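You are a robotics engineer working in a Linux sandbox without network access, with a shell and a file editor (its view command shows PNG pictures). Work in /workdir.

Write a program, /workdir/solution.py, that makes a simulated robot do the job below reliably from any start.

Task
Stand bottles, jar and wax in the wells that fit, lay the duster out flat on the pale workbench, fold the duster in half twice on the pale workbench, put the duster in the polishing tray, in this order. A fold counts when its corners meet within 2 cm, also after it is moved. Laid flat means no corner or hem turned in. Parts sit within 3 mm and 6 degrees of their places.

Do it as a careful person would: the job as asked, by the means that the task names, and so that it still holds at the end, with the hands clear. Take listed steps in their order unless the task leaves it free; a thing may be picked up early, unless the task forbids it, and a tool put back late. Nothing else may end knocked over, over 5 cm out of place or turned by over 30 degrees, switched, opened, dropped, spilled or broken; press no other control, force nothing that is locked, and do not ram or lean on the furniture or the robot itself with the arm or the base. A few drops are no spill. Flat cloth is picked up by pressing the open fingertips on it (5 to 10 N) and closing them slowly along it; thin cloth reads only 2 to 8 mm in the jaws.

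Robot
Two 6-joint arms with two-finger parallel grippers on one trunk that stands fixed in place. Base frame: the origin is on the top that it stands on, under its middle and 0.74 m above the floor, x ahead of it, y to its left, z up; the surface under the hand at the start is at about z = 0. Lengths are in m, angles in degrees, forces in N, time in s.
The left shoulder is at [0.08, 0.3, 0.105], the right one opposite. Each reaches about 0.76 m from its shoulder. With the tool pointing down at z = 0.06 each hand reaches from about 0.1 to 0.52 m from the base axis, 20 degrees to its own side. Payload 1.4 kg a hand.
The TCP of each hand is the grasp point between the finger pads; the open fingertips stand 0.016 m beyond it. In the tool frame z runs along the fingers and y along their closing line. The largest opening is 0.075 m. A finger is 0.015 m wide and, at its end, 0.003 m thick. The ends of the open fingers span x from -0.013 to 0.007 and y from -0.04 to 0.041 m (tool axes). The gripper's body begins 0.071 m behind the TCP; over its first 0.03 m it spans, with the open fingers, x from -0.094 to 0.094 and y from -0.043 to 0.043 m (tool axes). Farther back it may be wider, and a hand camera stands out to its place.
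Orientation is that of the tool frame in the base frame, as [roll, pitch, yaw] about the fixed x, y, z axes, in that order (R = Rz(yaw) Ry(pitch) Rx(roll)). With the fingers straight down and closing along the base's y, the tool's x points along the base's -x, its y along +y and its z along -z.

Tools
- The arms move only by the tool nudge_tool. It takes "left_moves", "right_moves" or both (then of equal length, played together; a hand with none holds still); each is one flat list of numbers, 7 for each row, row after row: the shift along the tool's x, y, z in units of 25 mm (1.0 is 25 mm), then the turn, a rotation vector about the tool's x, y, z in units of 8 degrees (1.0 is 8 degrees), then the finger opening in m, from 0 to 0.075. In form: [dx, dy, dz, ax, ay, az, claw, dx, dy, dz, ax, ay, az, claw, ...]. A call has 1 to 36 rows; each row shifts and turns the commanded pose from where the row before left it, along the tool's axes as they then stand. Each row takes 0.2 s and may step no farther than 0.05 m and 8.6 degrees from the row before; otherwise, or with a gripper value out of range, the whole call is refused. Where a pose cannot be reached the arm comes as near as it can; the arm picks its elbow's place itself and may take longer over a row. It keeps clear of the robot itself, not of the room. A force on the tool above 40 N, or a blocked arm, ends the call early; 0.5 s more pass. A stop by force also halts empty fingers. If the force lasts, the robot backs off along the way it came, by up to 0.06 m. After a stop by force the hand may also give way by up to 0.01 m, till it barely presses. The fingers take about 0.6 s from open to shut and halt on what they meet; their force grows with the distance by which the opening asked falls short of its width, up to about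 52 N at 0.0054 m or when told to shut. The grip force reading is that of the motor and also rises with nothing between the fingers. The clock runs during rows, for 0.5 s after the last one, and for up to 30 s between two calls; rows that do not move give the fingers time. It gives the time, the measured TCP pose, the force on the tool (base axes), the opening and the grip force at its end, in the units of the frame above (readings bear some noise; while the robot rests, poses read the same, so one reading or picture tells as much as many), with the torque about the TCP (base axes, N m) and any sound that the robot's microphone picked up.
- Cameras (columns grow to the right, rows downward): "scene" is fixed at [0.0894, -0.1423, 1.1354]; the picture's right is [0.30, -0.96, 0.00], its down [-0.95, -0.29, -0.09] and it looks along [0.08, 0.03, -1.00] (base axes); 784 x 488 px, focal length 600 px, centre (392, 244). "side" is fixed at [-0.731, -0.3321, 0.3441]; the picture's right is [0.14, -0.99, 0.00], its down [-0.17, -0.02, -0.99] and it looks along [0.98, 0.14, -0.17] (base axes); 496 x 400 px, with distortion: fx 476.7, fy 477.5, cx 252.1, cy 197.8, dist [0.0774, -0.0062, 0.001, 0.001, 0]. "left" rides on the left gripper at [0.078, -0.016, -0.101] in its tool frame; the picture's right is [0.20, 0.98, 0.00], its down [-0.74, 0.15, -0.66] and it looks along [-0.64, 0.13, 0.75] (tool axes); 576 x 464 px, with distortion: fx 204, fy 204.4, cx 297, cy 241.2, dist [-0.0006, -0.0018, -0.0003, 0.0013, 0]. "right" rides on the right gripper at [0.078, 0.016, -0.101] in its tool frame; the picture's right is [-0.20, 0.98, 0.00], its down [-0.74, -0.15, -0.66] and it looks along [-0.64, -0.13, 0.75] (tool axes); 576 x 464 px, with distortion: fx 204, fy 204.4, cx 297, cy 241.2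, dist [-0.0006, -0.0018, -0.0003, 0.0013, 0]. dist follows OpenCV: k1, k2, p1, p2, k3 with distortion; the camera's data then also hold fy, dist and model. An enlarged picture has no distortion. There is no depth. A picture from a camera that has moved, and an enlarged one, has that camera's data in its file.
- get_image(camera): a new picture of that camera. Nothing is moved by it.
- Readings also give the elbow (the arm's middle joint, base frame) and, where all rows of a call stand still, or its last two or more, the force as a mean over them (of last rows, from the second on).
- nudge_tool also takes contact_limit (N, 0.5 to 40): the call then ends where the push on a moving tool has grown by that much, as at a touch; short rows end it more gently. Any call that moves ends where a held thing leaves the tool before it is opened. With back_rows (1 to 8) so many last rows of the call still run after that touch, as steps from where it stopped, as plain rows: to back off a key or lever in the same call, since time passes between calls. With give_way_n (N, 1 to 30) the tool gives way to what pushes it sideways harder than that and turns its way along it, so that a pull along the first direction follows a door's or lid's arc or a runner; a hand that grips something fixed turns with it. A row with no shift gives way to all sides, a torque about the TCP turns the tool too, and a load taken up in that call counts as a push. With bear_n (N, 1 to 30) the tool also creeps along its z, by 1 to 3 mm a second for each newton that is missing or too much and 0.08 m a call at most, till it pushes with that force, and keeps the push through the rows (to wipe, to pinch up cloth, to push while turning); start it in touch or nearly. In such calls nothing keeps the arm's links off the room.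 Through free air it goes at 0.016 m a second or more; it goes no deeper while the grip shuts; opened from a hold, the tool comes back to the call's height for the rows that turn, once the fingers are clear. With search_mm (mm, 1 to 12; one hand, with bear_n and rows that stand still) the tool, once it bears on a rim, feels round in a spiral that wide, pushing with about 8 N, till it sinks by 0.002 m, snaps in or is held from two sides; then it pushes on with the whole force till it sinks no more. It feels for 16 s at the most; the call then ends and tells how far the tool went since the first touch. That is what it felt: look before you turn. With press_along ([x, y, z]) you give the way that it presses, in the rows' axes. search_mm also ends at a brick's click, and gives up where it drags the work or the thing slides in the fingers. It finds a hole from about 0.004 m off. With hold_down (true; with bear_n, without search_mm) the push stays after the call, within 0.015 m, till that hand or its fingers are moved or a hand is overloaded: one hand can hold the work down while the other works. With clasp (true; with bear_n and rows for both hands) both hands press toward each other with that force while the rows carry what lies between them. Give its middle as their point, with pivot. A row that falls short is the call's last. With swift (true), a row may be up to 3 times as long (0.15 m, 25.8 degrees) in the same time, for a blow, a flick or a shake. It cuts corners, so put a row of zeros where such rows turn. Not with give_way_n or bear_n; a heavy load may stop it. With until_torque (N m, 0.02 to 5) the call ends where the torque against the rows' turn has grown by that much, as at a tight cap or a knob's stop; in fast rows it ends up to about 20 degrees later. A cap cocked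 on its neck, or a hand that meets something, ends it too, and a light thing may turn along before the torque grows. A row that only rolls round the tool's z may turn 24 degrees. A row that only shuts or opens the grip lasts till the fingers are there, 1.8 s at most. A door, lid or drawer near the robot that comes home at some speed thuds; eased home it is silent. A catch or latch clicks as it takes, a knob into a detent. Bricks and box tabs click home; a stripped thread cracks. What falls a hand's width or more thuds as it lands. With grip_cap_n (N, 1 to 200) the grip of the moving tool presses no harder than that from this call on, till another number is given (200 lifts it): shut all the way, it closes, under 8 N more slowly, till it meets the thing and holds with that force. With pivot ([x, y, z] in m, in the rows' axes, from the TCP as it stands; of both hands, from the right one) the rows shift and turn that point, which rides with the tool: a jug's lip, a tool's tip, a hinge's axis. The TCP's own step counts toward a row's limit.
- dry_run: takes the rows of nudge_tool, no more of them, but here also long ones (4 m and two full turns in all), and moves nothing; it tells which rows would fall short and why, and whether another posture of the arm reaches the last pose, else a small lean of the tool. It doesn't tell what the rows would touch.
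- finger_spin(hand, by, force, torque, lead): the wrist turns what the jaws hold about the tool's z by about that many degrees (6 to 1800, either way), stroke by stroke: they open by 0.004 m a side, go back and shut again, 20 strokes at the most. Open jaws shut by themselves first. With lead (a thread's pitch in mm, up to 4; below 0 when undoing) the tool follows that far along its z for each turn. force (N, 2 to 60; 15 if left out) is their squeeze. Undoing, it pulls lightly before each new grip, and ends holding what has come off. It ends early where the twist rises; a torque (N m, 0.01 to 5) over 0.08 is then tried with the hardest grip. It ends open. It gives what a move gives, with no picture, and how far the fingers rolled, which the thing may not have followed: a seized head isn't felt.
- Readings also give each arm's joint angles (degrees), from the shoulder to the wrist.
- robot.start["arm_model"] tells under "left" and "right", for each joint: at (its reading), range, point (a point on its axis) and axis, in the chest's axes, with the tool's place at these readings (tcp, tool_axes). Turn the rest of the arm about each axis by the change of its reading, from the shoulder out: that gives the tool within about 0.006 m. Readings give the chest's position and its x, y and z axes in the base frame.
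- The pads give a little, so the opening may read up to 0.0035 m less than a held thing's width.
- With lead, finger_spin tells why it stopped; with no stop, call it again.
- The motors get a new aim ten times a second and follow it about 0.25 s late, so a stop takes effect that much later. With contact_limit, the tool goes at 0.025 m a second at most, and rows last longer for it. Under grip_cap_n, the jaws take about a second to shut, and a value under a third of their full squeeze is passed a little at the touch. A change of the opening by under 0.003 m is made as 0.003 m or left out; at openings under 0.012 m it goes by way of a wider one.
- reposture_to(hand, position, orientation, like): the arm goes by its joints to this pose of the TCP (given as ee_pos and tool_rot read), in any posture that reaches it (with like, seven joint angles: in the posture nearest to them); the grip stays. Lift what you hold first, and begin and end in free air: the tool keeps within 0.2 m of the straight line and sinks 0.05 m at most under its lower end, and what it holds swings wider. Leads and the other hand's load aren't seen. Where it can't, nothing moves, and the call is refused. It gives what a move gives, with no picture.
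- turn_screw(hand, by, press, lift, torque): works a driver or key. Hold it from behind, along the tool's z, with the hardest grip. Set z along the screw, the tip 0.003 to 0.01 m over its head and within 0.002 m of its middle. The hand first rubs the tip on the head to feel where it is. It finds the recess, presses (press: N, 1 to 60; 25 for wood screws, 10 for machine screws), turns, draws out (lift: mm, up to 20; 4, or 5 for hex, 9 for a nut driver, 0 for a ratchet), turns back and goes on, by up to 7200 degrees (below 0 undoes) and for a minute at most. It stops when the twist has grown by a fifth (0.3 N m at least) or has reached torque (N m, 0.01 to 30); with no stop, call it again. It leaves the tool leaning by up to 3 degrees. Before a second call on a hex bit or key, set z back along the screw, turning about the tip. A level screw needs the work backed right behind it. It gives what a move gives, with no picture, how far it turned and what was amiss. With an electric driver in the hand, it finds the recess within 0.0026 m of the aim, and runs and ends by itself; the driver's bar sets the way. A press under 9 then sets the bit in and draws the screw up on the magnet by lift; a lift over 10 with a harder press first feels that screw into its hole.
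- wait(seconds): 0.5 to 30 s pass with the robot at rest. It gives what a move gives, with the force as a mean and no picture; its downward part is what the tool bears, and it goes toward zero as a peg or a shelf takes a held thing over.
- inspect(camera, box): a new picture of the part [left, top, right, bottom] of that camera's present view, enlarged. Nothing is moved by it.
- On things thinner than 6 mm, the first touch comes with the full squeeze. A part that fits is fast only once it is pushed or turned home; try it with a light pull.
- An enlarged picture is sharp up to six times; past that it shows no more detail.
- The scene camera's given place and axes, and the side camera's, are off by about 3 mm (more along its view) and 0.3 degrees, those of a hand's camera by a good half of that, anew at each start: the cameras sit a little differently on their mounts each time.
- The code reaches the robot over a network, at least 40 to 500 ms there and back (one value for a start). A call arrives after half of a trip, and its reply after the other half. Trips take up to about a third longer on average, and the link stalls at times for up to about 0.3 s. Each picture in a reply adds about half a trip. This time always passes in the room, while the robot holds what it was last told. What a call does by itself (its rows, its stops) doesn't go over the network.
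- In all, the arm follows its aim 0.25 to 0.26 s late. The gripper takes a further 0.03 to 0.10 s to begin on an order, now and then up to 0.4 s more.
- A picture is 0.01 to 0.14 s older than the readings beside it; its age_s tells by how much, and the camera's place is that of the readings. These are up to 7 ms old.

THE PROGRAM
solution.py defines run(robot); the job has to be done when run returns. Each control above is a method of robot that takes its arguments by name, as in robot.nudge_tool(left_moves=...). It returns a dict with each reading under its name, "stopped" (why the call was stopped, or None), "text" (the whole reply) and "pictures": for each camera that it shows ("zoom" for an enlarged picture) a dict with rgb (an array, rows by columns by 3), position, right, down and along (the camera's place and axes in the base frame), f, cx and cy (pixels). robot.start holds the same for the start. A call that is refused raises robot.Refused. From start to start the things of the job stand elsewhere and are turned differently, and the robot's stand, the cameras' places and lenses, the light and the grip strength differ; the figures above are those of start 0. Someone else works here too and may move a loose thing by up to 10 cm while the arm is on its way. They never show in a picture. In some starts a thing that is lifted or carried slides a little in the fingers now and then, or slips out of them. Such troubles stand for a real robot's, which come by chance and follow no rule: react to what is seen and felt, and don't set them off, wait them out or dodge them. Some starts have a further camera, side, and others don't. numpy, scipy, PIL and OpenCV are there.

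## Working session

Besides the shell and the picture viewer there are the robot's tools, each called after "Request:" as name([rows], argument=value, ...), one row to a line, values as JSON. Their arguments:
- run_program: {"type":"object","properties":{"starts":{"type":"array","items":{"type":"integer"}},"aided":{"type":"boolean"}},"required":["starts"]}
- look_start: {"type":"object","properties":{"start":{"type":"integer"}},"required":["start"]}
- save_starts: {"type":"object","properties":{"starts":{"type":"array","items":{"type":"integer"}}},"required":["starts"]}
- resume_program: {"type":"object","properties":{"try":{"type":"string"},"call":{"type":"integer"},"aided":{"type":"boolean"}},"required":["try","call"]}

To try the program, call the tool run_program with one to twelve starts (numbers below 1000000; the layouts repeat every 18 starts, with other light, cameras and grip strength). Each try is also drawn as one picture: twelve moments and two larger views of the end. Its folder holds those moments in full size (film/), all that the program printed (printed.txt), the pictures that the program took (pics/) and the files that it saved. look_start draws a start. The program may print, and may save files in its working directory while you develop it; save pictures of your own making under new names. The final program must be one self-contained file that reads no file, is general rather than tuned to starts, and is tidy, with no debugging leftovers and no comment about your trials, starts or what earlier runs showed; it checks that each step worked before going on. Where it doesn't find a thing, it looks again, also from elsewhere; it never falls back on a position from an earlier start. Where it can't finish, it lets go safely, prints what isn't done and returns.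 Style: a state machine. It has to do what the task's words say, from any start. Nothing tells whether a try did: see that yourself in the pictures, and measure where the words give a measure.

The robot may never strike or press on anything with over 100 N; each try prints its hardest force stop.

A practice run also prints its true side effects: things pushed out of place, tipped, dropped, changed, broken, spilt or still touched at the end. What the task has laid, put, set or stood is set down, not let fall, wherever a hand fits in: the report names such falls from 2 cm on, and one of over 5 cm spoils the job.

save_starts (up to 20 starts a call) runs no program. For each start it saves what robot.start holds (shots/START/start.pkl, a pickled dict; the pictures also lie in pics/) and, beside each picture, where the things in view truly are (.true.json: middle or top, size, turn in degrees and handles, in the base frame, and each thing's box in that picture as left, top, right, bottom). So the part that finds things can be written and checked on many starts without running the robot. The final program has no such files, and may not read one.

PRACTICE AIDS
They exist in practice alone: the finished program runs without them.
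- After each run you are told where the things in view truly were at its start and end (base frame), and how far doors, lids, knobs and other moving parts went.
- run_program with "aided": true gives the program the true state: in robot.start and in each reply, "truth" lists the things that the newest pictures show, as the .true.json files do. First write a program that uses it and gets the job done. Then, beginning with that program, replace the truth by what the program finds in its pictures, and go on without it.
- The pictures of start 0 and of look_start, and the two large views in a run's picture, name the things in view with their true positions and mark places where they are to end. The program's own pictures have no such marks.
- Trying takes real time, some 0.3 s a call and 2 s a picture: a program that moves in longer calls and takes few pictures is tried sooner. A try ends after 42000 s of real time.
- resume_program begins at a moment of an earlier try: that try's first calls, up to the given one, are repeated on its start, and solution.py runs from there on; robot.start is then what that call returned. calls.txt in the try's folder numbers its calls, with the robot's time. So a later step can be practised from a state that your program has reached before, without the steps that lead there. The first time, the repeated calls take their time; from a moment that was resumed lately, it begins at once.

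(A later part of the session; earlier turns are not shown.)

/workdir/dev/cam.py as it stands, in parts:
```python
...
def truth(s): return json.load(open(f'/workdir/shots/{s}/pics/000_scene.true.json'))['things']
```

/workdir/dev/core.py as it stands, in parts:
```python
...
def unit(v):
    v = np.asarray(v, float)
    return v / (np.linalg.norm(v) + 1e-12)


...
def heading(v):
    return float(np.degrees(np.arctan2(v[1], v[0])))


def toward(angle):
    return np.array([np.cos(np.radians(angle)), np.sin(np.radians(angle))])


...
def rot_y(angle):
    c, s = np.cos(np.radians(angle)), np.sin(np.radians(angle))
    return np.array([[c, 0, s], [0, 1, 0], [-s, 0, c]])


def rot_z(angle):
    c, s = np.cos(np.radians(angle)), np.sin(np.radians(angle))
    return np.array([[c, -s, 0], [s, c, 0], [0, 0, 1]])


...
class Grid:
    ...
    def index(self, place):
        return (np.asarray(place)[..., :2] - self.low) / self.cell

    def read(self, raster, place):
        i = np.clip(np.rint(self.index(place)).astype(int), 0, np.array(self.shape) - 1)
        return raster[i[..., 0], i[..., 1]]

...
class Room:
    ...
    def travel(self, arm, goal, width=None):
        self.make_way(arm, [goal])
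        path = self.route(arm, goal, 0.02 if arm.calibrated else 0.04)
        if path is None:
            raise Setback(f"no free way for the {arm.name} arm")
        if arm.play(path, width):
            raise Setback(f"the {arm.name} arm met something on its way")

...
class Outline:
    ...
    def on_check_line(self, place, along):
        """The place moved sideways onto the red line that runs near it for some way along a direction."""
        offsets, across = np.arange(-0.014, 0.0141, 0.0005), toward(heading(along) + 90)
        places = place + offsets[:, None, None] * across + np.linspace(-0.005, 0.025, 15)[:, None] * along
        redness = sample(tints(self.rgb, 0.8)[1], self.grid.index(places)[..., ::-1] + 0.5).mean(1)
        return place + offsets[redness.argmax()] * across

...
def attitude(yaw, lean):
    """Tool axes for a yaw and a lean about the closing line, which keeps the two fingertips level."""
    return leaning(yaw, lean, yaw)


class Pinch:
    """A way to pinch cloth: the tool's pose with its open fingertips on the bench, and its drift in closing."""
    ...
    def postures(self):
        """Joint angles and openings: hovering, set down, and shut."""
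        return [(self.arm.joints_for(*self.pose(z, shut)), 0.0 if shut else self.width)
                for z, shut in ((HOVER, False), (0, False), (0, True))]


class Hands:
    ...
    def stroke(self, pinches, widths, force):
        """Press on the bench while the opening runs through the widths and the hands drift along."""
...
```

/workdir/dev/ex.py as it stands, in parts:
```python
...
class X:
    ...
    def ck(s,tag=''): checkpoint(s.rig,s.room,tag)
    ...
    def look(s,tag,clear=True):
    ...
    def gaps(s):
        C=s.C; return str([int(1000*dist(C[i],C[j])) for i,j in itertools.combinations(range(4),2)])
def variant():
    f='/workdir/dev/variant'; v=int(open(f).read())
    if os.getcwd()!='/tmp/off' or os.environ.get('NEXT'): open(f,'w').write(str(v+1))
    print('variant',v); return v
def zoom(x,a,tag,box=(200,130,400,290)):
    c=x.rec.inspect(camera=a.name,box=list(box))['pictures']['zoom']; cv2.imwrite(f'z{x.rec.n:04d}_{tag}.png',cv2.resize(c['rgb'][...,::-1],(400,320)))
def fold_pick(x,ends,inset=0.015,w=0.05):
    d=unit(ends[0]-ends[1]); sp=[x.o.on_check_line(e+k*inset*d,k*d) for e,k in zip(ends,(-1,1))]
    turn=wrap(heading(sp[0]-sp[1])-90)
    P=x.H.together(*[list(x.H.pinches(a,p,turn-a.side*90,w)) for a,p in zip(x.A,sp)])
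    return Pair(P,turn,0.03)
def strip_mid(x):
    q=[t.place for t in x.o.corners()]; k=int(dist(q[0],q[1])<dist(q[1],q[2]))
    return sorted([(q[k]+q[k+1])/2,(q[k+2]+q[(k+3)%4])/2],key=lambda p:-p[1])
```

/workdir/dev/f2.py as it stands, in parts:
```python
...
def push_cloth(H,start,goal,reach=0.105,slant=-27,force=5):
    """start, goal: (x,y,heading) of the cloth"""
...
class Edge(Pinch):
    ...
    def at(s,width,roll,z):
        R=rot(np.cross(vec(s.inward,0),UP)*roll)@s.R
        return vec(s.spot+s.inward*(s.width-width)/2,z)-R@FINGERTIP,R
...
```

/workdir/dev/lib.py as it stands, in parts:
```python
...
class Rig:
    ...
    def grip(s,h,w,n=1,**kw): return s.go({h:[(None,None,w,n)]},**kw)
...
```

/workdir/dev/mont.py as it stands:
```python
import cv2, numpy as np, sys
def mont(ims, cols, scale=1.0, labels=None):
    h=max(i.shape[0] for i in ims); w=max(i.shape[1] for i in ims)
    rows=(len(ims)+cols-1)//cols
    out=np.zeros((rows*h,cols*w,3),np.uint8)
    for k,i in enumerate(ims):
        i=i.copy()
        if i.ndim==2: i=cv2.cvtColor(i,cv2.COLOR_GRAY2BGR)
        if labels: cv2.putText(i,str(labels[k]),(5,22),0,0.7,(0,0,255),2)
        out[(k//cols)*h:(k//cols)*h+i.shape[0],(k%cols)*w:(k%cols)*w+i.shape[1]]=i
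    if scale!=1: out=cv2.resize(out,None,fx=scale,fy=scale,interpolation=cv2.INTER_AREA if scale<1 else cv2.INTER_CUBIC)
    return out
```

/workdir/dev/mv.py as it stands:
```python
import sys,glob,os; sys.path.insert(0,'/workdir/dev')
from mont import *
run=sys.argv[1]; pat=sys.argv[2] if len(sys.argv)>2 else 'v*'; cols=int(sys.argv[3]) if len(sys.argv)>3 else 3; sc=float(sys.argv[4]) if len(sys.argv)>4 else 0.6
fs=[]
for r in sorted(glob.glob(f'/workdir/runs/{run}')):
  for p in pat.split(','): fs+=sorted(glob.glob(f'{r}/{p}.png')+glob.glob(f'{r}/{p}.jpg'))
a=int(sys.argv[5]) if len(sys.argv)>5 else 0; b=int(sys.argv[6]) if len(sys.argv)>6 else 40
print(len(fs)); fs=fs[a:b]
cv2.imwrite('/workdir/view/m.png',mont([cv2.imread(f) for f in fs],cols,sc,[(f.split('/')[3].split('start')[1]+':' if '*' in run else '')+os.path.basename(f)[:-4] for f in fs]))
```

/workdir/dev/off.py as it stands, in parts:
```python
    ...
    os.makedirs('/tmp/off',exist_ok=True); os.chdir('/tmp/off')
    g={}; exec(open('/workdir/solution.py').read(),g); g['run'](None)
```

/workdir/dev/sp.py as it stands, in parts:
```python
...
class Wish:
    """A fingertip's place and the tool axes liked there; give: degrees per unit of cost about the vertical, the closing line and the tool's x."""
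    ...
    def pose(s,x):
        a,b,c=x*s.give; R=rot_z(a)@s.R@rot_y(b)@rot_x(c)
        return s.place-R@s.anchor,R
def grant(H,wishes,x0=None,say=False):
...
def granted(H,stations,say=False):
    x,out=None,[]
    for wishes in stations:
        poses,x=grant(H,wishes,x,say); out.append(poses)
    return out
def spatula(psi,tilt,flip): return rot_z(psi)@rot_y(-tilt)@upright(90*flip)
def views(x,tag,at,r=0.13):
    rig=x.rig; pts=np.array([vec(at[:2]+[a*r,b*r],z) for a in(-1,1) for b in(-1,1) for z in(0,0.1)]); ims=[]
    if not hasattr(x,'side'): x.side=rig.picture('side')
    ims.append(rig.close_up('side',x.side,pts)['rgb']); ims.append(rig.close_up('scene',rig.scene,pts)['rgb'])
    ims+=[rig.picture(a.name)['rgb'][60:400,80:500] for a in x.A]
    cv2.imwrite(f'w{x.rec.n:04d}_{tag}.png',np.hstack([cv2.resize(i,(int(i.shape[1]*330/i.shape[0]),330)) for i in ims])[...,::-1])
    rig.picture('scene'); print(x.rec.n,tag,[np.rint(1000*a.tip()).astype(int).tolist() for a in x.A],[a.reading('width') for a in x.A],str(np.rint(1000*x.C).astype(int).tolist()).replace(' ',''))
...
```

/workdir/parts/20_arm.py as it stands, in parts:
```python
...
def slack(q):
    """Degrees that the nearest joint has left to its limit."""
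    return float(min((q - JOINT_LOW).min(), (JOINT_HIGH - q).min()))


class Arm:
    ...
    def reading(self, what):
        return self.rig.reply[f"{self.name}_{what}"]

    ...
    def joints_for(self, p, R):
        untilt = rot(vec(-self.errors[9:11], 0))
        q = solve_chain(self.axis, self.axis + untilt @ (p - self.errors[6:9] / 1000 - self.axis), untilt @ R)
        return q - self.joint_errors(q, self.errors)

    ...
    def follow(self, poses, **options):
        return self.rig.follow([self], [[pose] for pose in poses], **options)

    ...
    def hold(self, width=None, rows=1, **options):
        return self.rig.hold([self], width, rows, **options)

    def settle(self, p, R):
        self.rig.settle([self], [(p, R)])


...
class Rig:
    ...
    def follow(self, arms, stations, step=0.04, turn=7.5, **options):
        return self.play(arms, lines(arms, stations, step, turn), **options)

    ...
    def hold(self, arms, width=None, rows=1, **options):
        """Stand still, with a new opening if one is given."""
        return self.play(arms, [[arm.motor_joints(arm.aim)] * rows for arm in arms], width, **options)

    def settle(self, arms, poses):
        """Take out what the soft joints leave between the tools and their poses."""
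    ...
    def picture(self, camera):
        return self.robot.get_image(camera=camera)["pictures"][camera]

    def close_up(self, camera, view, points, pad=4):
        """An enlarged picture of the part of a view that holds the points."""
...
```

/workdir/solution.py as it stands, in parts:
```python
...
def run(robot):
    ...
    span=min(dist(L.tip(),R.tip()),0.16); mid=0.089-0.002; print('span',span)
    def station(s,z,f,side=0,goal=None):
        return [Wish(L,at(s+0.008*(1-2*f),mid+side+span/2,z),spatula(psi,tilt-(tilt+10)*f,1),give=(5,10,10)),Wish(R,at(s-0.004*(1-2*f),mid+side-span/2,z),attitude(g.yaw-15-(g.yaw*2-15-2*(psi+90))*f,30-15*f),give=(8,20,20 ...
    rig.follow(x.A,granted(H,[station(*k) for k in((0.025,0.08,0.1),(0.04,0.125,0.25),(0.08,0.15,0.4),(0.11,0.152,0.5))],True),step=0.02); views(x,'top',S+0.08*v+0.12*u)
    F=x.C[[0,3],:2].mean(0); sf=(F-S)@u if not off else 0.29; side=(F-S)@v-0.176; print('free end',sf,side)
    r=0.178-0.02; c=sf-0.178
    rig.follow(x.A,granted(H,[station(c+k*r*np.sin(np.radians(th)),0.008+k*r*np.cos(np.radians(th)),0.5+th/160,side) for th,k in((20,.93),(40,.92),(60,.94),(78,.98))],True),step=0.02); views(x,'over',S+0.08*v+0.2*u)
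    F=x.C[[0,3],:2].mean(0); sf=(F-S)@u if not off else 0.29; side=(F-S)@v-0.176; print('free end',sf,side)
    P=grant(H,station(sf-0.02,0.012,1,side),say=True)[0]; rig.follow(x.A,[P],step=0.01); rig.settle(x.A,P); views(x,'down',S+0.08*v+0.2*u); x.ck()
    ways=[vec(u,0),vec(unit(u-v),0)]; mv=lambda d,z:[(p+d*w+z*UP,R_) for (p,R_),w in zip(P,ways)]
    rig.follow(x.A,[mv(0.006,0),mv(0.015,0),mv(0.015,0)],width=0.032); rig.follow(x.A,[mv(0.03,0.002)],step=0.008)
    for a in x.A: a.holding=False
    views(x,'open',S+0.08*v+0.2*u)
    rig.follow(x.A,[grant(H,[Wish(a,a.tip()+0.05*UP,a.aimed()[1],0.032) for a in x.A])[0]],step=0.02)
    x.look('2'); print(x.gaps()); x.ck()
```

```bash
cd /workdir; python3 - <<'E'
s=open('dev/sp.py').read()
s=s.replace('''    x,out=None,[]
    for wishes in stations:
        poses,x=grant(H,wishes,x,say); out.append(poses)
''','''    out=[]
    for wishes in stations:
        poses,H.warm=grant(H,wishes,getattr(H,'warm',None),say); out.append(poses)
''')
open('dev/sp.py','w').write(s)
s=open('solution.py').read()
i=s.index("    P=grant(H,station(sf-0.02")
s=s[:i]+'''    ways=[vec(u,0),vec(unit(u-v),0)]
    def mv(d,z,w):
        W=station(sf-0.02,0.012,1,side)
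        for k,way in zip(W,ways): k.place+=d*way+z*UP; k.width=w
        return W
    P=granted(H,[mv(0,0,0.032)],True)[0]; rig.follow(x.A,[P],step=0.01); rig.settle(x.A,P); views(x,'down',S+0.08*v+0.2*u); x.ck()
    rig.follow(x.A,granted(H,[mv(d,0,0.032) for d in(0.006,0.015,0.015)]),width=0.032); rig.follow(x.A,granted(H,[mv(0.03,0.002,0.032)]),step=0.008)
    for a in x.A: a.holding=False
    views(x,'open',S+0.08*v+0.2*u)
    rig.follow(x.A,granted(H,[mv(0.03,0.05,0.032)],True),step=0.02)
    x.look('2'); print(x.gaps()); x.ck()
'''
open('solution.py','w').write(s)
E
time python3 dev/off.py | tail -12
```

```text
   grant [[0, 0, 14], [0, -20, -28]] lack 0.0 3
   grant [[0, 0, 17], [-1, -16, -32]] lack 0.0 14
1017 over [[385, -49, 40], [250, -62, 40]] [0.0019, 0.0019] [[409,-153,1],[411,206,1],[411,205,6],[410,-145,1]]
free end 0.29 -0.0068272918154091145
   grant [[-1, 2, 16], [-1, -9, -33]] lack 0.0 3
1023 down [[385, -56, 12], [250, -68, 12]] [0.0019, 0.0019] [[409,-153,1],[411,206,1],[411,205,6],[410,-145,1]]
CK 1023  t=1732
1030 open [[385, -86, 14], [229, -90, 14]] [np.float64(0.032), np.float64(0.032)] [[409,-153,1],[411,206,1],[411,205,6],[410,-145,1]]
   grant [[-8, -8, 19], [-1, 3, -22]] lack 0.0 14
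1034 2 [[409,-153,1],[411,206,1],[411,205,6],[410,-145,1]] 0.5 0.50 
[359, 358, 8, 5, 351, 350]
CK 1034  t=1732/workdir/dev/core.py:365: UserWarning: Gimbal lock detected. Setting third angle to zero since it is not possible to uniquely determine all angles.
  self.reply = self.robot.nudge_tool(**moves, **options)

real	0m2.188s
user	0m2.248s
sys	0m0.104s
```

Request:
resume_program(try="063_start9", call=968, aided=true)

```text
start 9: the program ran to its end; ended at 1797 s after 72 calls; force stops 0; side effects: none; picture: runs/079_start9/film.png
truly, at the start (base frame, m): polishing tray middle [0.243, -0.012, 0.014], turned 29.0 degrees; shellac bottle middle [0.284, 0.028, 0.054], turned 29.0 degrees; oil bottle middle [0.244, -0.119, 0.046], turned 29.0 degrees; pumice jar middle [0.323, -0.065, 0.034], turned 29.0 degrees; wax stick middle [0.201, -0.029, 0.044], turned 29.0 degrees; duster middle [0.294, 0.571, 0.017], its own corners [[0.241, 0.458, 0.001], [0.215, 0.587, 0.001], [0.411, 0.645, 0.001], [0.406, 0.59, 0.001]], 27% lying open; pale workbench top [0.16, 0.345, 0.0], turned -90.0 degrees; polishing tray top [0.26, -0.043, 0.006], turned 29.0 degrees
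truly, at the end (base frame, m): polishing tray middle [0.274, -0.292, 0.014], turned 89.0 degrees; shellac bottle middle [0.259, -0.237, 0.054], turned 89.0 degrees; oil bottle middle [0.368, -0.343, 0.046], turned 89.0 degrees; pumice jar middle [0.359, -0.248, 0.034], turned 89.0 degrees; wax stick middle [0.268, -0.337, 0.044], turned 89.0 degrees; duster middle [0.309, -0.044, 0.005], its own corners [[0.396, -0.145, 0.001], [0.324, 0.042, 0.017], [0.341, -0.147, 0.002], [0.397, -0.138, 0.001]], 28% lying open; pale workbench top [0.16, 0.345, 0.0], turned -90.0 degrees; polishing tray top [0.31, -0.292, 0.006], turned 89.0 degrees
969 0 [[409,-153,1],[411,206,1],[411,205,6],[410,-145,1]] 0.5 0.50 
corner grip 44.999645038941935 20
  width 0.0019
   grant [[-3, 0, 2], [0, -2, -9]] lack 0.0 14
989 before [[333, 217, 29], [274, 176, 66]] [0.0499, 0.0019] [[404,-142,1],[402,214,1],[404,213,9],[405,-135,1]]
CK 989  t=1756
995 in [[333, 147, 28], [275, 175, 66]] [0.0499, 0.0019] [[405,-142,1],[397,214,1],[377,161,29],[405,-135,1]]
1001 traced [[367, 143, 29], [275, 175, 66]] [0.0499, 0.0019] [[405,-142,1],[398,214,1],[385,99,60],[405,-135,1]]
1009 shut [[367, 156, 13], [275, 175, 66]] [0.001, 0.0019] [[405,-142,1],[398,214,1],[387,159,29],[405,-135,1]]
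CK 1009  t=1768
span 0.10830859601184983
   grant [[-1, 2, 3], [0, -7, -9]] lack 0.0 14
   grant [[-1, 3, 4], [0, -11, -13]] lack 0.0 14
   grant [[-1, 3, 7], [0, -12, -20]] lack 0.0 3
   grant [[-1, 3, 9], [0, -11, -25]] lack 0.0 3
1015 top [[380, 97, 156], [273, 92, 146]] [0.001, 0.0019] [[407,-130,1],[308,196,20],[396,69,162],[407,-122,1]]
free end 0.330626031659215 -0.009208850809800134
   grant [[-1, 3, 11], [-1, -4, -29]] lack 0.0 14
   grant [[-1, 1, 13], [0, 0, -31]] lack 0.0 3
   grant [[-2, 0, 17], [1, 3, -35]] lack 0.0 3
   grant [[-20, -7, 16], [0, 3, -30]] lack 0.0 14
1021 over [[370, -91, 45], [263, -107, 42]] [0.001, 0.0016] [[407,-130,1],[318,53,16],[376,-122,28],[407,-122,1]]
free end 0.330626031659215 -0.009208850809800134
   grant [[-15, -4, 17], [0, -3, -34]] lack 0.0 13
1029 down [[368, -97, 13], [261, -109, 12]] [0.001, 0.0016] [[407,-129,1],[318,50,17],[345,-124,9],[407,-121,1]]
CK 1029  t=1782
1036 open [[368, -125, 13], [241, -129, 14]] [0.032, 0.0317] [[396,-145,1],[324,42,17],[341,-147,2],[397,-138,1]]
   grant [[14, 19, 30], [-1, 0, -14]] lack 0.0 3
1040 2 [[396,-145,1],[324,42,17],[341,-147,2],[397,-138,1]] 0.28 0.26 
[201, 55, 7, 190, 194, 56]
CK 1040  t=1796
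```

```bash
cd /workdir; python3 dev/mv.py 079_start9 'w*' 1 1.0 0 4
```

```text
8
```

View /workdir/view/m.png

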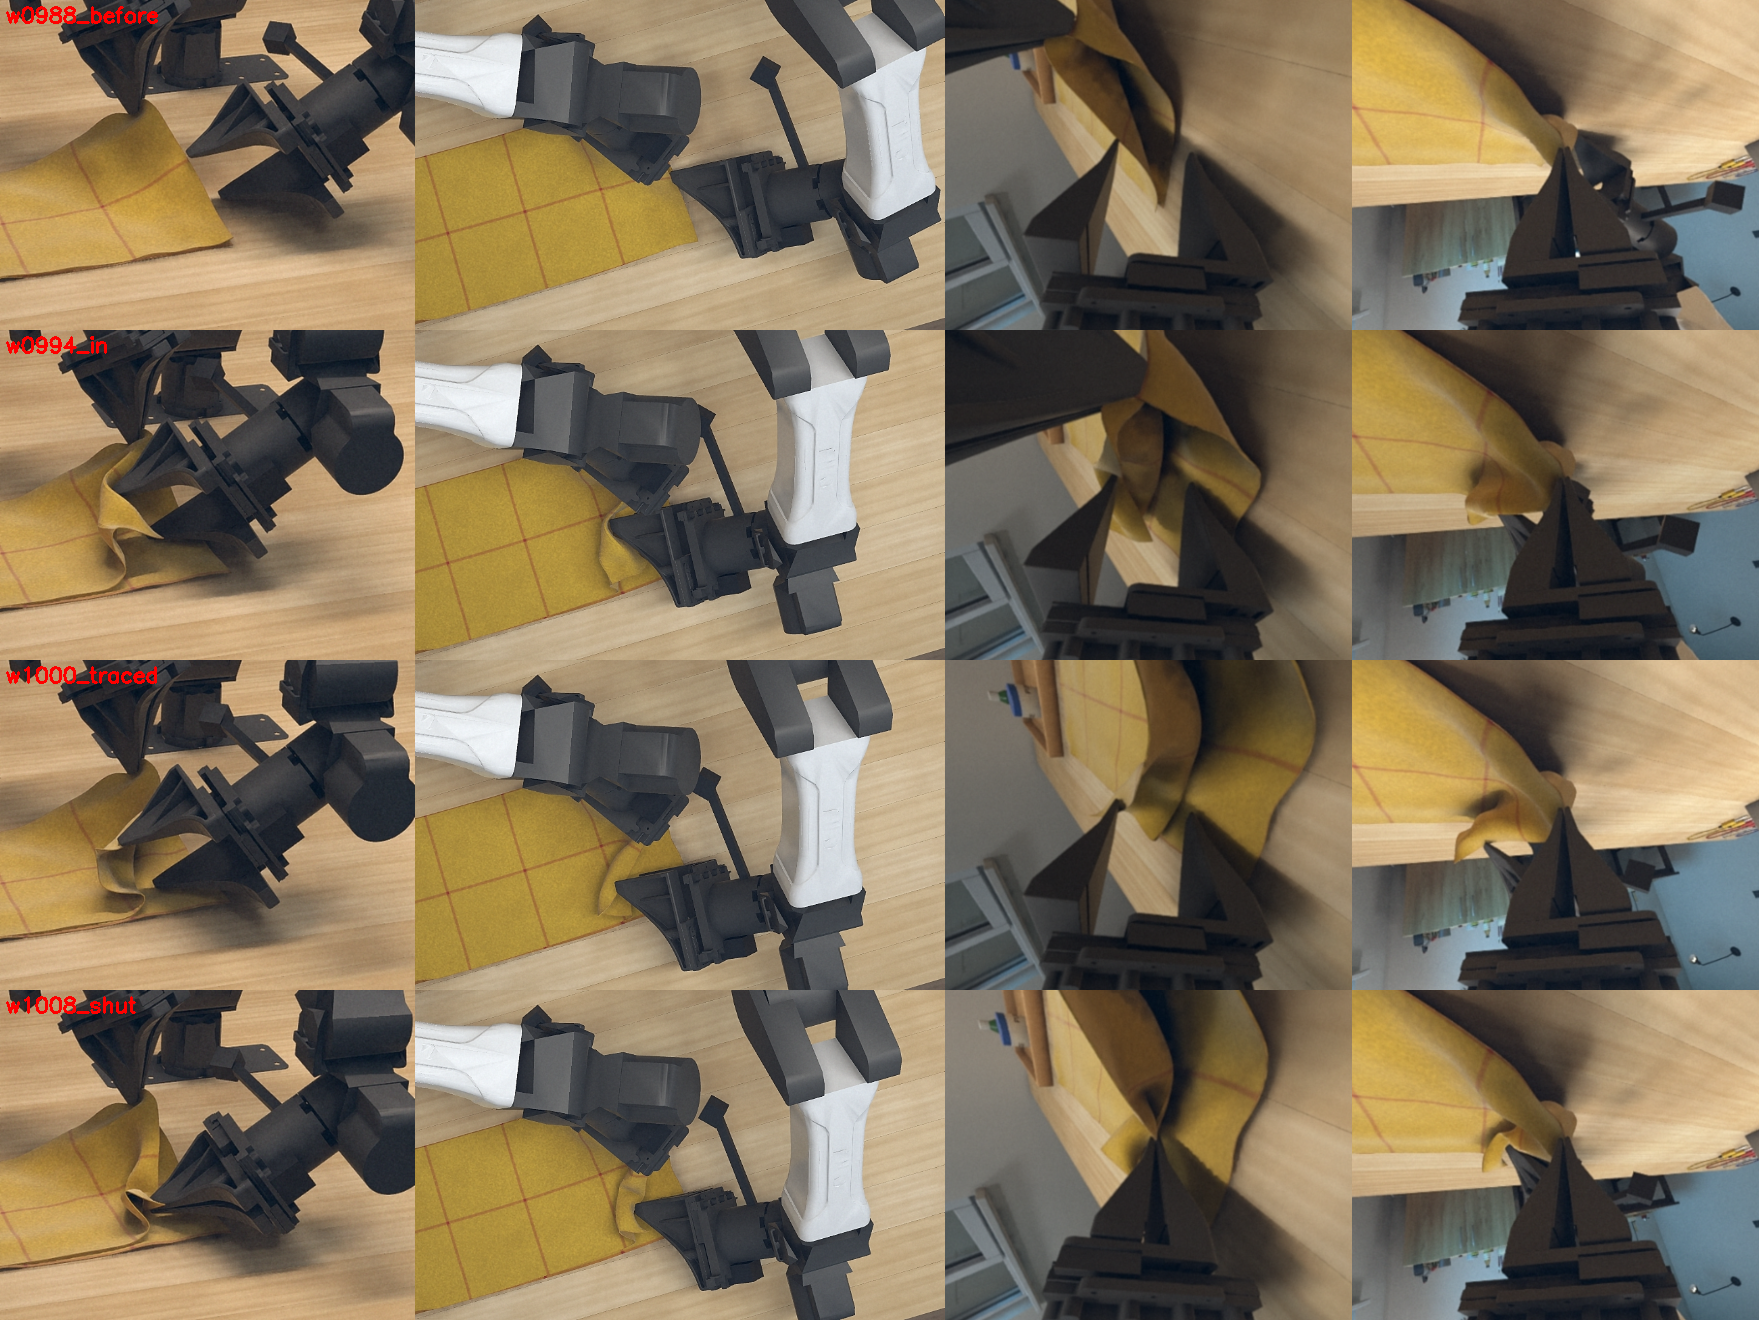

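```bash
cd /workdir; ls -l --time-style=full-iso runs/079_start9 | awk '{print $7,$9}' | sort | sed -n '1,6p;$p'; ls -l --time-style=full-iso solution.py dev/sp.py | awk '{print $7,$9}'; cat runs/074_start9/solution.py; cat runs/074_start9/printed.txt
```

```text
 
00:00:00.000000000 calls.txt
00:00:00.000000000 film.png
09:55:06.373606265 solution.py
11:27:48.379644103 v0969_scenez.png
11:27:48.384527055 v0969_scenez.json
11:32:25.035657329 film
09:54:39.117112460 dev/sp.py
09:54:39.117247560 solution.py
import sys; sys.path.insert(0,'/workdir/dev')
from ex import *
def run(robot):
    x=X(robot,'066_start9',970); H=x.H; x.show=0; x.look('0')
    pair=fold_pick(x,strip_mid(x),0.015,0.075); P=pair.pinches
    x.both(pair,10); x.say('shut')
    for a in x.A: zoom(x,a,'c')
    mid=(P[0].spot+P[1].spot)/2; span=pair.span+0.004; leans=[p.lean for p in P]
    H.carry(x.A,[bar(mid,0.18,span,(-90,90),pair.turn,leans)],0.02); x.say('hang')
    lay=lambda: H.carry(x.A,[bar(vec(a,0.12),z,span,(-90,90),0,(25,25)) for a,z in((0.58,0.18),(0.59,0.1),(0.5,0.05),(0.33,0.03),(0.27,0.01))],0.03)
    lay(); x.say('laid'); x.ck()
    H.let_go(x.A,0.02); x.look('fold2'); print(x.gaps(),x.rec.truth['duster']['top_z']); x.ck()
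    try:
        q=sorted(sorted([t.place for t in x.o.corners()],key=lambda p:p[0])[:2],key=lambda p:-p[1]); turn=wrap(heading(q[0]-q[1])-90); u=toward(turn); w=0.075
        P=H.together(*[list(H.pinches(a,p-a.side*0.02*toward(turn+90)+(w/2+0.012)*u,turn-a.side*90,w,u*w/2)) for a,p in zip(x.A,q)]); pair=Pair(P,turn,0)
        x.both(pair,10); x.say('shut')
        for a in x.A: zoom(x,a,'c')
        mid=(P[0].end+P[1].end)/2; span=pair.span+0.004; leans=[p.lean for p in P]
        H.carry(x.A,[bar(mid,0.15,span,(-90,90),pair.turn,leans)],0.02); x.say('hang')
        lay(); x.say('laid'); H.let_go(x.A,0.03); x.look('moved'); print(x.gaps(),x.rec.truth['duster']['top_z'])
    except Exception as e: print(repr(e))
971 0 [[499,-13,1],[243,238,1],[244,239,7],[495,-7,1]] 0.52 0.50 
  take [([0.362, 0.105], -134, 20, 0.0026), ([0.26, 0.0], 45, 30, 0.0022)]
shut [360. 106.   6.] [[481,3,1],[271,219,1],[273,219,5],[470,19,1]]
hang [361. 104. 173.] [[365,69,1],[369,107,29],[362,120,29],[364,109,41]]
laid [281. 189.   6.] [[448,158,1],[408,166,1],[330,209,4],[417,190,1]]
CK 990  t=1777
995 fold2 [[450,159,1],[410,165,1],[332,208,6],[416,189,1]] 0.27 0.26 
[40, 127, 45, 89, 24, 86] 0.023
CK 995  t=1791
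  take [([0.305, 0.185], -94, 25, 0.0051), ([0.294, 0.051], 85, 30, 0.0029)]
shut [335. 180.  10.] [[455,170,1],[415,173,1],[333,201,0],[415,199,1]]
hang [346. 179. 146.] [[368,171,25],[366,175,62],[358,194,76],[359,192,82]]
laid [285. 184.   7.] [[405,168,1],[369,175,1],[343,203,2],[367,195,1]]
1018 moved [[415,162,1],[379,170,1],[350,201,7],[377,194,1]] 0.22 0.21 
[36, 76, 49, 42, 24, 28] 0.044
```

```bash
cd /workdir
echo 0 > dev/variant
cat >> dev/sp.py <<'E'
def peek(x,tag,at,r=0.06,C0=None):
    rig=x.rig; pts=np.array([vec(at[:2]+[a*r,b*r],z) for a in(-1,1) for b in(-1,1) for z in(0,0.04)])+(at[2]*UP if len(at)>2 else 0)
    if not hasattr(x,'side'): x.side=rig.picture('side')
    i=rig.close_up('side',x.side,pts)['rgb']; cv2.imwrite(f'z{x.rec.n:04d}_{tag}.png',cv2.resize(i,(400,int(i.shape[0]*400/i.shape[1])))[...,::-1])
    print(x.rec.n,tag,[a.reading('width') for a in x.A],str(np.rint(1000*(x.C-(0 if C0 is None else C0))).astype(int).tolist()).replace(' ',''))
E
cat > solution.py <<'E'
import sys; sys.path.insert(0,'/workdir/dev')
from sp import *
def run(robot):
    V=variant()
    x=X(robot,'063_start9',968); H=x.H; rig=x.rig; x.show=0; x.look('0'); L,R=x.A; C0=x.C
    C,E=sorted(strip_mid(x),key=lambda p:p[0]); v=unit(E-C); spot=x.o.on_check_line(E-0.018*v,-v); w=0.075
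    p=next(p for lean in (0,3,6,9,12) for p in [Pinch(L,spot,heading(v),lean,w)] if slack(L.joints_for(*p.pose(0.012)))>3); print(p.lean)
    hover=lambda z,w:grant(H,[Wish(L,vec(spot,z),p.R,w)])[0][0]
    x.room.travel(L,L.joints_for(*hover(0.06,w)),w); L.follow([p.pose(0.014)],step=0.02); L.settle(*p.pose(0.014)); L.follow([p.pose(0.006)],step=0.008)
    ends=[(0.045,0.04),(0.04,),(0.05,0.05,0.045)][V]
    for k,end in enumerate(ends):
        if k: L.hold(w,3)
        H.stroke([p],[w]*10+list(np.arange(w,end-0.001,-0.005))+[end],8); peek(x,'stroke',spot,C0=C0)
        L.follow([p.pose(0.009)],step=0.008); L.hold(); peek(x,'lifted',spot,C0=C0)
    ws=list(np.arange(end-0.008,0.013,-0.008))+[0,0,0]
    L.hold(np.array(ws),len(ws)); L.hold(rows=2,grip_cap_n=40); L.hold(grip_cap_n=200); peek(x,'shut',spot,C0=C0)
    L.follow([hover(0.07,0)],step=0.015); peek(x,'up',vec(spot,0.03),C0=C0)
    L.follow([hover(0.16,0)],step=0.015); peek(x,'high',vec(spot,0.06),0.12,C0=C0)
E
python3 dev/off.py | tail -3
```

```text
988 shut [0.0019, 0.0198] [[0,0,0],[0,0,0],[0,0,0],[0,0,0]]
990 up [0.0019, 0.0198] [[0,0,0],[0,0,0],[0,0,0],[0,0,0]]
992 high [0.0019, 0.0198] [[0,0,0],[0,0,0],[0,0,0],[0,0,0]]
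```

Request:
resume_program(try="063_start9", call=968, aided=true)

```text
start 9: the program ran to its end; ended at 1773 s after 27 calls; force stops 0; side effects: pk cloth is still touched; picture: runs/080_start9/film.png
truly, at the start (base frame, m): polishing tray middle [0.243, -0.012, 0.014], turned 29.0 degrees; shellac bottle middle [0.284, 0.028, 0.054], turned 29.0 degrees; oil bottle middle [0.244, -0.119, 0.046], turned 29.0 degrees; pumice jar middle [0.323, -0.065, 0.034], turned 29.0 degrees; wax stick middle [0.201, -0.029, 0.044], turned 29.0 degrees; duster middle [0.294, 0.571, 0.017], its own corners [[0.241, 0.458, 0.001], [0.215, 0.587, 0.001], [0.411, 0.645, 0.001], [0.406, 0.59, 0.001]], 27% lying open; pale workbench top [0.16, 0.345, 0.0], turned -90.0 degrees; polishing tray top [0.26, -0.043, 0.006], turned 29.0 degrees
truly, at the end (base frame, m): polishing tray middle [0.274, -0.292, 0.014], turned 89.0 degrees; shellac bottle middle [0.259, -0.237, 0.054], turned 89.0 degrees; oil bottle middle [0.368, -0.343, 0.046], turned 89.0 degrees; pumice jar middle [0.359, -0.248, 0.034], turned 89.0 degrees; wax stick middle [0.268, -0.337, 0.044], turned 89.0 degrees; duster middle [0.356, 0.033, 0.073], its own corners [[0.461, 0.016, 0.023], [0.448, 0.01, 0.022], [0.463, 0.025, 0.026], [0.455, 0.016, 0.031]], 17% lying open; pale workbench top [0.16, 0.345, 0.0], turned -90.0 degrees; polishing tray top [0.31, -0.292, 0.006], turned 89.0 degrees
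variant 0
969 0 [[409,-153,1],[411,206,1],[411,205,6],[410,-145,1]] 0.5 0.50 
0
978 stroke [0.0451, 0.0198] [[13,20,0],[11,-18,0],[11,-17,0],[12,19,0]]
981 lifted [0.0454, 0.0198] [[13,20,0],[11,-17,0],[11,-17,0],[12,18,0]]
984 stroke [0.0387, 0.0198] [[25,41,0],[22,-37,0],[23,-37,-1],[23,39,0]]
987 lifted [0.0384, 0.0198] [[24,41,0],[22,-37,0],[23,-37,-1],[23,39,0]]
991 shut [0.0035, 0.0198] [[29,49,0],[24,-43,0],[25,-43,-1],[27,48,0]]
993 up [0.0035, 0.0198] [[35,73,0],[32,-70,0],[33,-69,-1],[33,72,0]]
995 high [0.0035, 0.0198] [[52,168,22],[37,-196,21],[52,-180,20],[45,160,30]]
```

Request:
resume_program(try="063_start9", call=968, aided=true)

```text
start 9: the program ran to its end; ended at 1759 s after 21 calls; force stops 0; side effects: pk cloth is still touched; picture: runs/081_start9/film.png
truly, at the start (base frame, m): polishing tray middle [0.243, -0.012, 0.014], turned 29.0 degrees; shellac bottle middle [0.284, 0.028, 0.054], turned 29.0 degrees; oil bottle middle [0.244, -0.119, 0.046], turned 29.0 degrees; pumice jar middle [0.323, -0.065, 0.034], turned 29.0 degrees; wax stick middle [0.201, -0.029, 0.044], turned 29.0 degrees; duster middle [0.294, 0.571, 0.017], its own corners [[0.241, 0.458, 0.001], [0.215, 0.587, 0.001], [0.411, 0.645, 0.001], [0.406, 0.59, 0.001]], 27% lying open; pale workbench top [0.16, 0.345, 0.0], turned -90.0 degrees; polishing tray top [0.26, -0.043, 0.006], turned 29.0 degrees
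truly, at the end (base frame, m): polishing tray middle [0.274, -0.292, 0.014], turned 89.0 degrees; shellac bottle middle [0.259, -0.237, 0.054], turned 89.0 degrees; oil bottle middle [0.368, -0.343, 0.046], turned 89.0 degrees; pumice jar middle [0.359, -0.248, 0.034], turned 89.0 degrees; wax stick middle [0.268, -0.337, 0.044], turned 89.0 degrees; duster middle [0.37, 0.032, 0.068], its own corners [[0.492, 0.023, 0.038], [0.456, 0.029, 0.004], [0.469, 0.024, 0.03], [0.475, 0.02, 0.052]], 20% lying open; pale workbench top [0.16, 0.345, 0.0], turned -90.0 degrees; polishing tray top [0.31, -0.292, 0.006], turned 89.0 degrees
variant 1
969 0 [[409,-153,1],[411,206,1],[411,205,6],[410,-145,1]] 0.5 0.50 
0
978 stroke [0.0406, 0.0198] [[13,22,0],[14,-20,0],[14,-20,-1],[12,20,0]]
981 lifted [0.0406, 0.0198] [[15,21,0],[14,-20,0],[15,-19,0],[14,20,0]]
985 shut [0.0029, 0.0198] [[33,45,0],[21,-30,0],[30,-43,-1],[30,46,1]]
987 up [0.0029, 0.0198] [[47,67,0],[32,-51,0],[43,-68,-2],[44,68,1]]
989 high [0.0029, 0.0198] [[83,177,37],[45,-177,3],[58,-181,24],[65,165,51]]
```

```bash
cd /workdir; cat dev/variant
python3 dev/mv.py '08[01]_start9' 'z*' 4 0.8
```

```text
212
```

View /workdir/view/m.png

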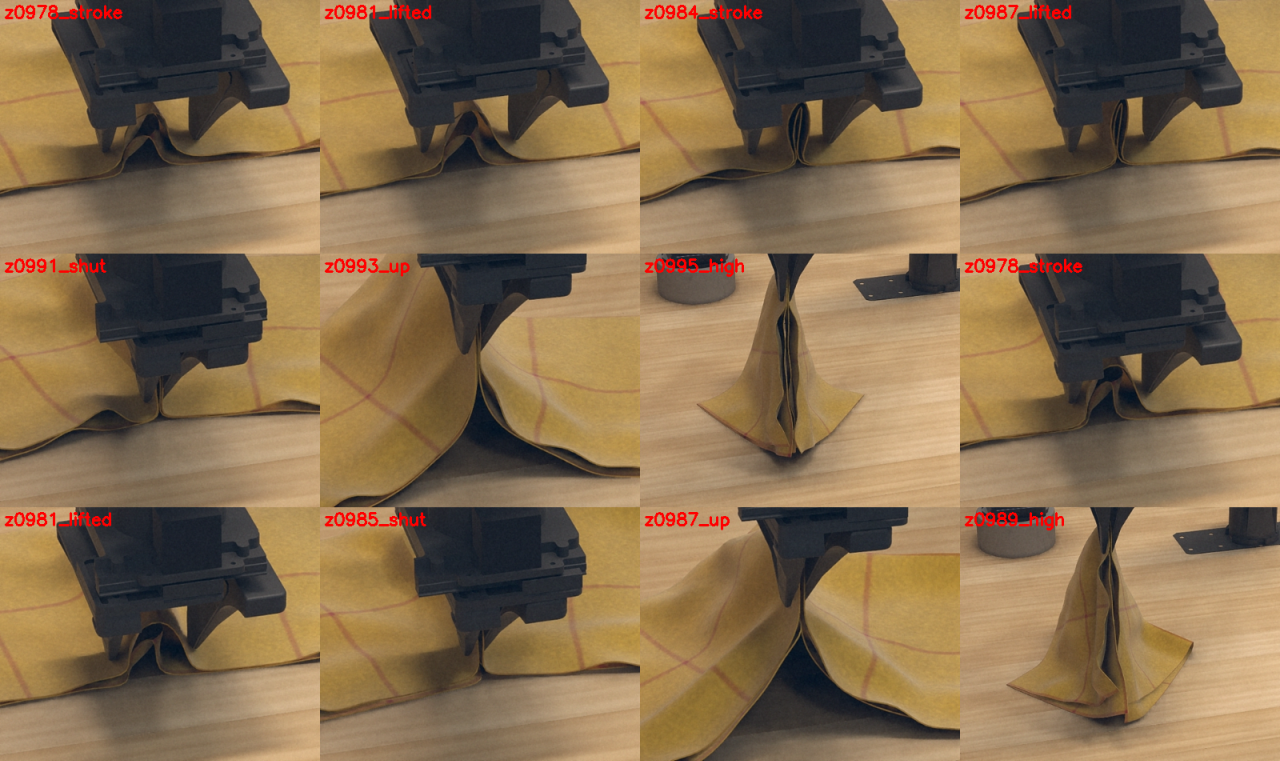

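```bash
cd /workdir; cat >> dev/sp.py <<'E'
def gather(x,P,ends=(0.045,0.04),force=8,C0=None):
    H=x.H; rig=H.rig; arms=[p.arm for p in P]; w=P[0].width
    at=lambda z:[p.pose(z+0.008*np.sin(np.radians(abs(p.lean)))) for p in P]
    for p in P: H.room.travel(p.arm,p.postures()[0][0],w)
    rig.follow(arms,[at(0.016)],step=0.02); rig.settle(arms,at(0.016)); rig.follow(arms,[at(0.006)],step=0.008)
    for k,end in enumerate(ends):
        if k: rig.hold(arms,w,3)
        H.stroke(P,[w]*10+list(np.arange(w,end-0.001,-0.005))+[end],force)
        rig.follow(arms,[at(0.009)]*2,step=0.008); peek(x,'ruck',(P[0].spot+P[-1].spot)/2,0.1,C0)
    ws=list(np.arange(end-0.008,0.013,-0.008))+[0,0,0]
    rig.hold(arms,np.array(ws),len(ws)); rig.hold(arms,rows=2,grip_cap_n=40); rig.hold(arms,grip_cap_n=200); peek(x,'shut',(P[0].spot+P[-1].spot)/2,0.1,C0)
    for p in P: p.arm.holding=p.arm.reading('width')>0.001; p.arm.attitude=(p.yaw,p.lean)
def barw(x,mid,z,span,turn=0,tilt=0,lean=24,w=0.0,finger=0):
    """tilt: fingertips swung toward the heading turn"""
    return [Wish(a,vec(mid+a.side*span/2*toward(90+turn),z),rot_z(turn)@rot_y(-tilt)@attitude(-90*a.side,lean),w,-finger*a.side,(4,10,8)) for a in x.A]
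E
cat > solution.py <<'E'
import sys; sys.path.insert(0,'/workdir/dev')
from sp import *
def run(robot):
    x=X(robot,'063_start9',968); H=x.H; rig=x.rig; x.show=0; x.look('0'); L,R=x.A; off=os.getcwd()=='/tmp/off'
    m=sorted(strip_mid(x),key=lambda p:p[0]); push_cloth(H,vec((m[0]+m[1])/2,heading(m[1]-m[0])+90),vec(0.31,0.05,135),slant=27); x.look('1'); print(x.gaps()); x.ck(); C0=x.C
    if off: x.o.on_check_line=lambda p,a:p
    pair=fold_pick(x,strip_mid(x) if not off else [vec(.373,.113),vec(.247,-.013)],0.022,0.075); P=pair.pinches; print([(p.spot,p.yaw,p.lean) for p in P])
    gather(x,P,C0=C0); x.ck()
    mid=(P[0].spot+P[1].spot)/2; span=pair.span+0.004
    H.warm=None
    rig.follow(x.A,granted(H,[barw(x,mid,z,span,pair.turn) for z in(0.05,0.11,0.17)],True),step=0.02); peek(x,'hang',vec(mid,0.07),0.12)
    st=[barw(x,mid+(vec(0.52,0.12)-mid)*t,0.17,span,pair.turn*(1-t),30*t) for t in(.33,.67,1)]
    st+=[barw(x,vec(a,0.12),z,span,0,30) for a,z in((0.52,0.145),(0.42,0.1),(0.34,0.055),(0.3,0.025),(0.28,0.012))]
    rig.follow(x.A,granted(H,st,True),step=0.025); peek(x,'laid',vec(0.33,0.12),0.12); x.ck()
    rig.follow(x.A,granted(H,[barw(x,vec(0.28,0.12),0.011,span,0,30,w=w,finger=1) for w in(0.013,0.024,0.03)],True),width=np.array([0.013,0.024,0.03]))
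    for a in x.A: a.holding=False
    peek(x,'open',vec(0.33,0.12),0.12)
    rig.follow(x.A,granted(H,[barw(x,vec(a,0.12),z,span,0,t,w=0.03,finger=1) for a,z,t in((0.25,0.012,25),(0.22,0.016,20),(0.22,0.06,10))],True),step=0.012)
    x.look('2'); print(x.gaps(),x.rec.truth['duster']['top_z']); peek(x,'packet',vec(0.32,0.12),0.12); x.ck()
E
python3 dev/off.py | tail -42
```

```text
969 0 [[409,-153,1],[411,206,1],[411,205,6],[410,-145,1]] 0.5 0.50 
push [(0, 0), (0, 8)]
979 1 [[409,-153,1],[411,206,1],[411,205,6],[410,-145,1]] 0.5 0.50 
[359, 358, 8, 5, 351, 350]
CK 979  t=1732
[(array([0.357, 0.097]), -135.0, 25), (array([0.263, 0.003]), 45.0, 30)]
988 ruck [np.float64(0.045), np.float64(0.045)] [[0,0,0],[0,0,0],[0,0,0],[0,0,0]]
992 ruck [np.float64(0.04), np.float64(0.04)] [[0,0,0],[0,0,0],[0,0,0],[0,0,0]]
996 shut [0.0019, 0.0019] [[0,0,0],[0,0,0],[0,0,0],[0,0,0]]
CK 996  t=1732
   grant [[1, 0, -1], [0, -5, 0]] lack 0.0 5
   grant [[1, -1, -7], [0, -5, 0]] lack 0.0 3
   grant [[2, 1, -16], [0, -7, 0]] lack 0.0 3
998 hang [0.0019, 0.0019] [[409,-153,1],[411,206,1],[411,205,6],[410,-145,1]]
   grant [[1, -1, -7], [0, -5, 0]] lack 0.0 14
   grant [[0, -3, 0], [0, -3, 0]] lack 0.0 0
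   grant [[0, -3, 0], [0, -3, 0]] lack 0.0 0
   grant [[0, -3, 0], [0, -3, 0]] lack 0.0 14
   grant [[0, -3, 0], [0, -3, 0]] lack 0.0 14
   grant [[0, -3, 0], [0, -3, 0]] lack 0.0 0
   grant [[0, -3, 0], [0, -3, 0]] lack 0.0 0
   grant [[0, -3, 0], [0, -3, 0]] lack 0.0 14
1000 laid [0.0019, 0.0019] [[409,-153,1],[411,206,1],[411,205,6],[410,-145,1]]
CK 1000  t=1732
   grant [[0, -3, 0], [0, -3, 0]] lack 0.0 14
   grant [[0, -3, 0], [0, -3, 0]] lack 0.0 14
   grant [[0, -3, 0], [0, -3, 0]] lack 0.0 14
1002 open [np.float64(0.03), np.float64(0.03)] [[409,-153,1],[411,206,1],[411,205,6],[410,-145,1]]
   grant [[0, -3, 0], [0, -3, 0]] lack 0.0 14
   grant [[0, -3, 0], [0, -3, 0]] lack 0.0 14
   grant [[0, -3, 0], [0, -3, 0]] lack 0.0 14
1006 2 [[409,-153,1],[411,206,1],[411,205,6],[410,-145,1]] 0.5 0.50 
[359, 358, 8, 5, 351, 350] 0.011
1007 packet [np.float64(0.03), np.float64(0.03)] [[409,-153,1],[411,206,1],[411,205,6],[410,-145,1]]
CK 1007  t=1732
```

Request:
resume_program(try="063_start9", call=968, aided=true)

```text
start 9: the program ran to its end; ended at 1829 s after 44 calls; force stops 0; side effects: none; picture: runs/082_start9/film.png
truly, at the start (base frame, m): polishing tray middle [0.243, -0.012, 0.014], turned 29.0 degrees; shellac bottle middle [0.284, 0.028, 0.054], turned 29.0 degrees; oil bottle middle [0.244, -0.119, 0.046], turned 29.0 degrees; pumice jar middle [0.323, -0.065, 0.034], turned 29.0 degrees; wax stick middle [0.201, -0.029, 0.044], turned 29.0 degrees; duster middle [0.294, 0.571, 0.017], its own corners [[0.241, 0.458, 0.001], [0.215, 0.587, 0.001], [0.411, 0.645, 0.001], [0.406, 0.59, 0.001]], 27% lying open; pale workbench top [0.16, 0.345, 0.0], turned -90.0 degrees; polishing tray top [0.26, -0.043, 0.006],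 turned 29.0 degrees
truly, at the end (base frame, m): polishing tray middle [0.274, -0.292, 0.014], turned 89.0 degrees; shellac bottle middle [0.259, -0.237, 0.054], turned 89.0 degrees; oil bottle middle [0.368, -0.343, 0.046], turned 89.0 degrees; pumice jar middle [0.359, -0.248, 0.034], turned 89.0 degrees; wax stick middle [0.268, -0.337, 0.044], turned 89.0 degrees; duster middle [0.344, 0.133, 0.004], its own corners [[0.424, 0.236, 0.002], [0.426, 0.203, 0.001], [0.417, 0.207, 0.001], [0.394, 0.246, 0.001]], 29% lying open; pale workbench top [0.16, 0.345, 0.0], turned -90.0 degrees; polishing tray top [0.31, -0.292, 0.006], turned 89.0 degrees
969 0 [[409,-153,1],[411,206,1],[411,205,6],[410,-145,1]] 0.5 0.50 
push [(0, 0), (0, 8)]
981 1 [[492,-33,1],[255,234,1],[255,234,6],[488,-27,1]] 0.52 0.49 
[357, 357, 7, 5, 349, 349]
CK 981  t=1757
[(array([0.358, 0.089]), -139.26722017230753, 20), (array([0.258, 0.003]), 40.73277982769247, 35)]
992 ruck [0.0461, 0.0435] [[-8,15,0],[9,-11,0],[8,-11,0],[-8,14,0]]
   !994 stopped in row 19 (right hand): the held thing left the tool; the commanded pose is now the measured one
997 ruck [0.0384, 0.0406] [[-12,37,0],[28,-18,0],[28,-17,-1],[-12,36,1]]
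1001 shut [0.0032, 0.0019] [[-8,53,0],[28,-23,0],[28,-23,-1],[-18,69,0]]
CK 1001  t=1807
   grant [[3, 2, -2], [0, -9, 0]] lack 0.0 5
   grant [[2, 1, -7], [0, -8, 0]] lack 0.0 5
   grant [[1, 1, -18], [0, -8, 0]] lack 0.0 3
1003 hang [0.0029, 0.0019] [[379,135,26],[368,96,19],[359,111,20],[373,135,59]]
   grant [[0, -1, -8], [0, -5, 0]] lack 0.0 14
   grant [[0, -3, 0], [0, -4, 0]] lack 0.0 0
   grant [[0, -3, 0], [0, -4, 0]] lack 0.0 0
   grant [[0, -3, 0], [0, -4, 0]] lack 0.0 0
   grant [[0, -3, 0], [0, -4, 0]] lack 0.0 14
   grant [[0, -3, 0], [0, -3, 0]] lack 0.0 14
   grant [[0, -3, 0], [0, -3, 0]] lack 0.0 14
   grant [[0, -3, 0], [0, -3, 0]] lack 0.0 14
1005 laid [0.0032, 0.0019] [[422,236,1],[425,203,1],[417,207,1],[393,246,1]]
CK 1005  t=1817
   grant [[0, -3, 0], [0, -3, 0]] lack 0.0 14
   grant [[0, -3, 0], [0, -3, 0]] lack 0.0 14
   grant [[0, -3, 0], [0, -3, 0]] lack 0.0 14
1007 open [0.0304, 0.0298] [[424,236,2],[426,203,1],[417,207,1],[394,246,1]]
   grant [[0, -3, 0], [0, -3, 0]] lack 0.0 14
   grant [[0, -3, 0], [0, -3, 0]] lack 0.0 14
   grant [[0, -3, 0], [0, -3, 0]] lack 0.0 14
1011 2 [[424,236,2],[426,203,1],[417,207,1],[394,246,1]] 0.29 0.27 
[33, 29, 31, 9, 53, 45] 0.021
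1012 packet [0.0304, 0.0298] [[424,236,2],[426,203,1],[417,207,1],[394,246,1]]
CK 1012  t=1828
```

```bash
cd /workdir; python3 dev/mv.py '082_start9' 'z*,o*' 4 0.8
```

```text
10
```

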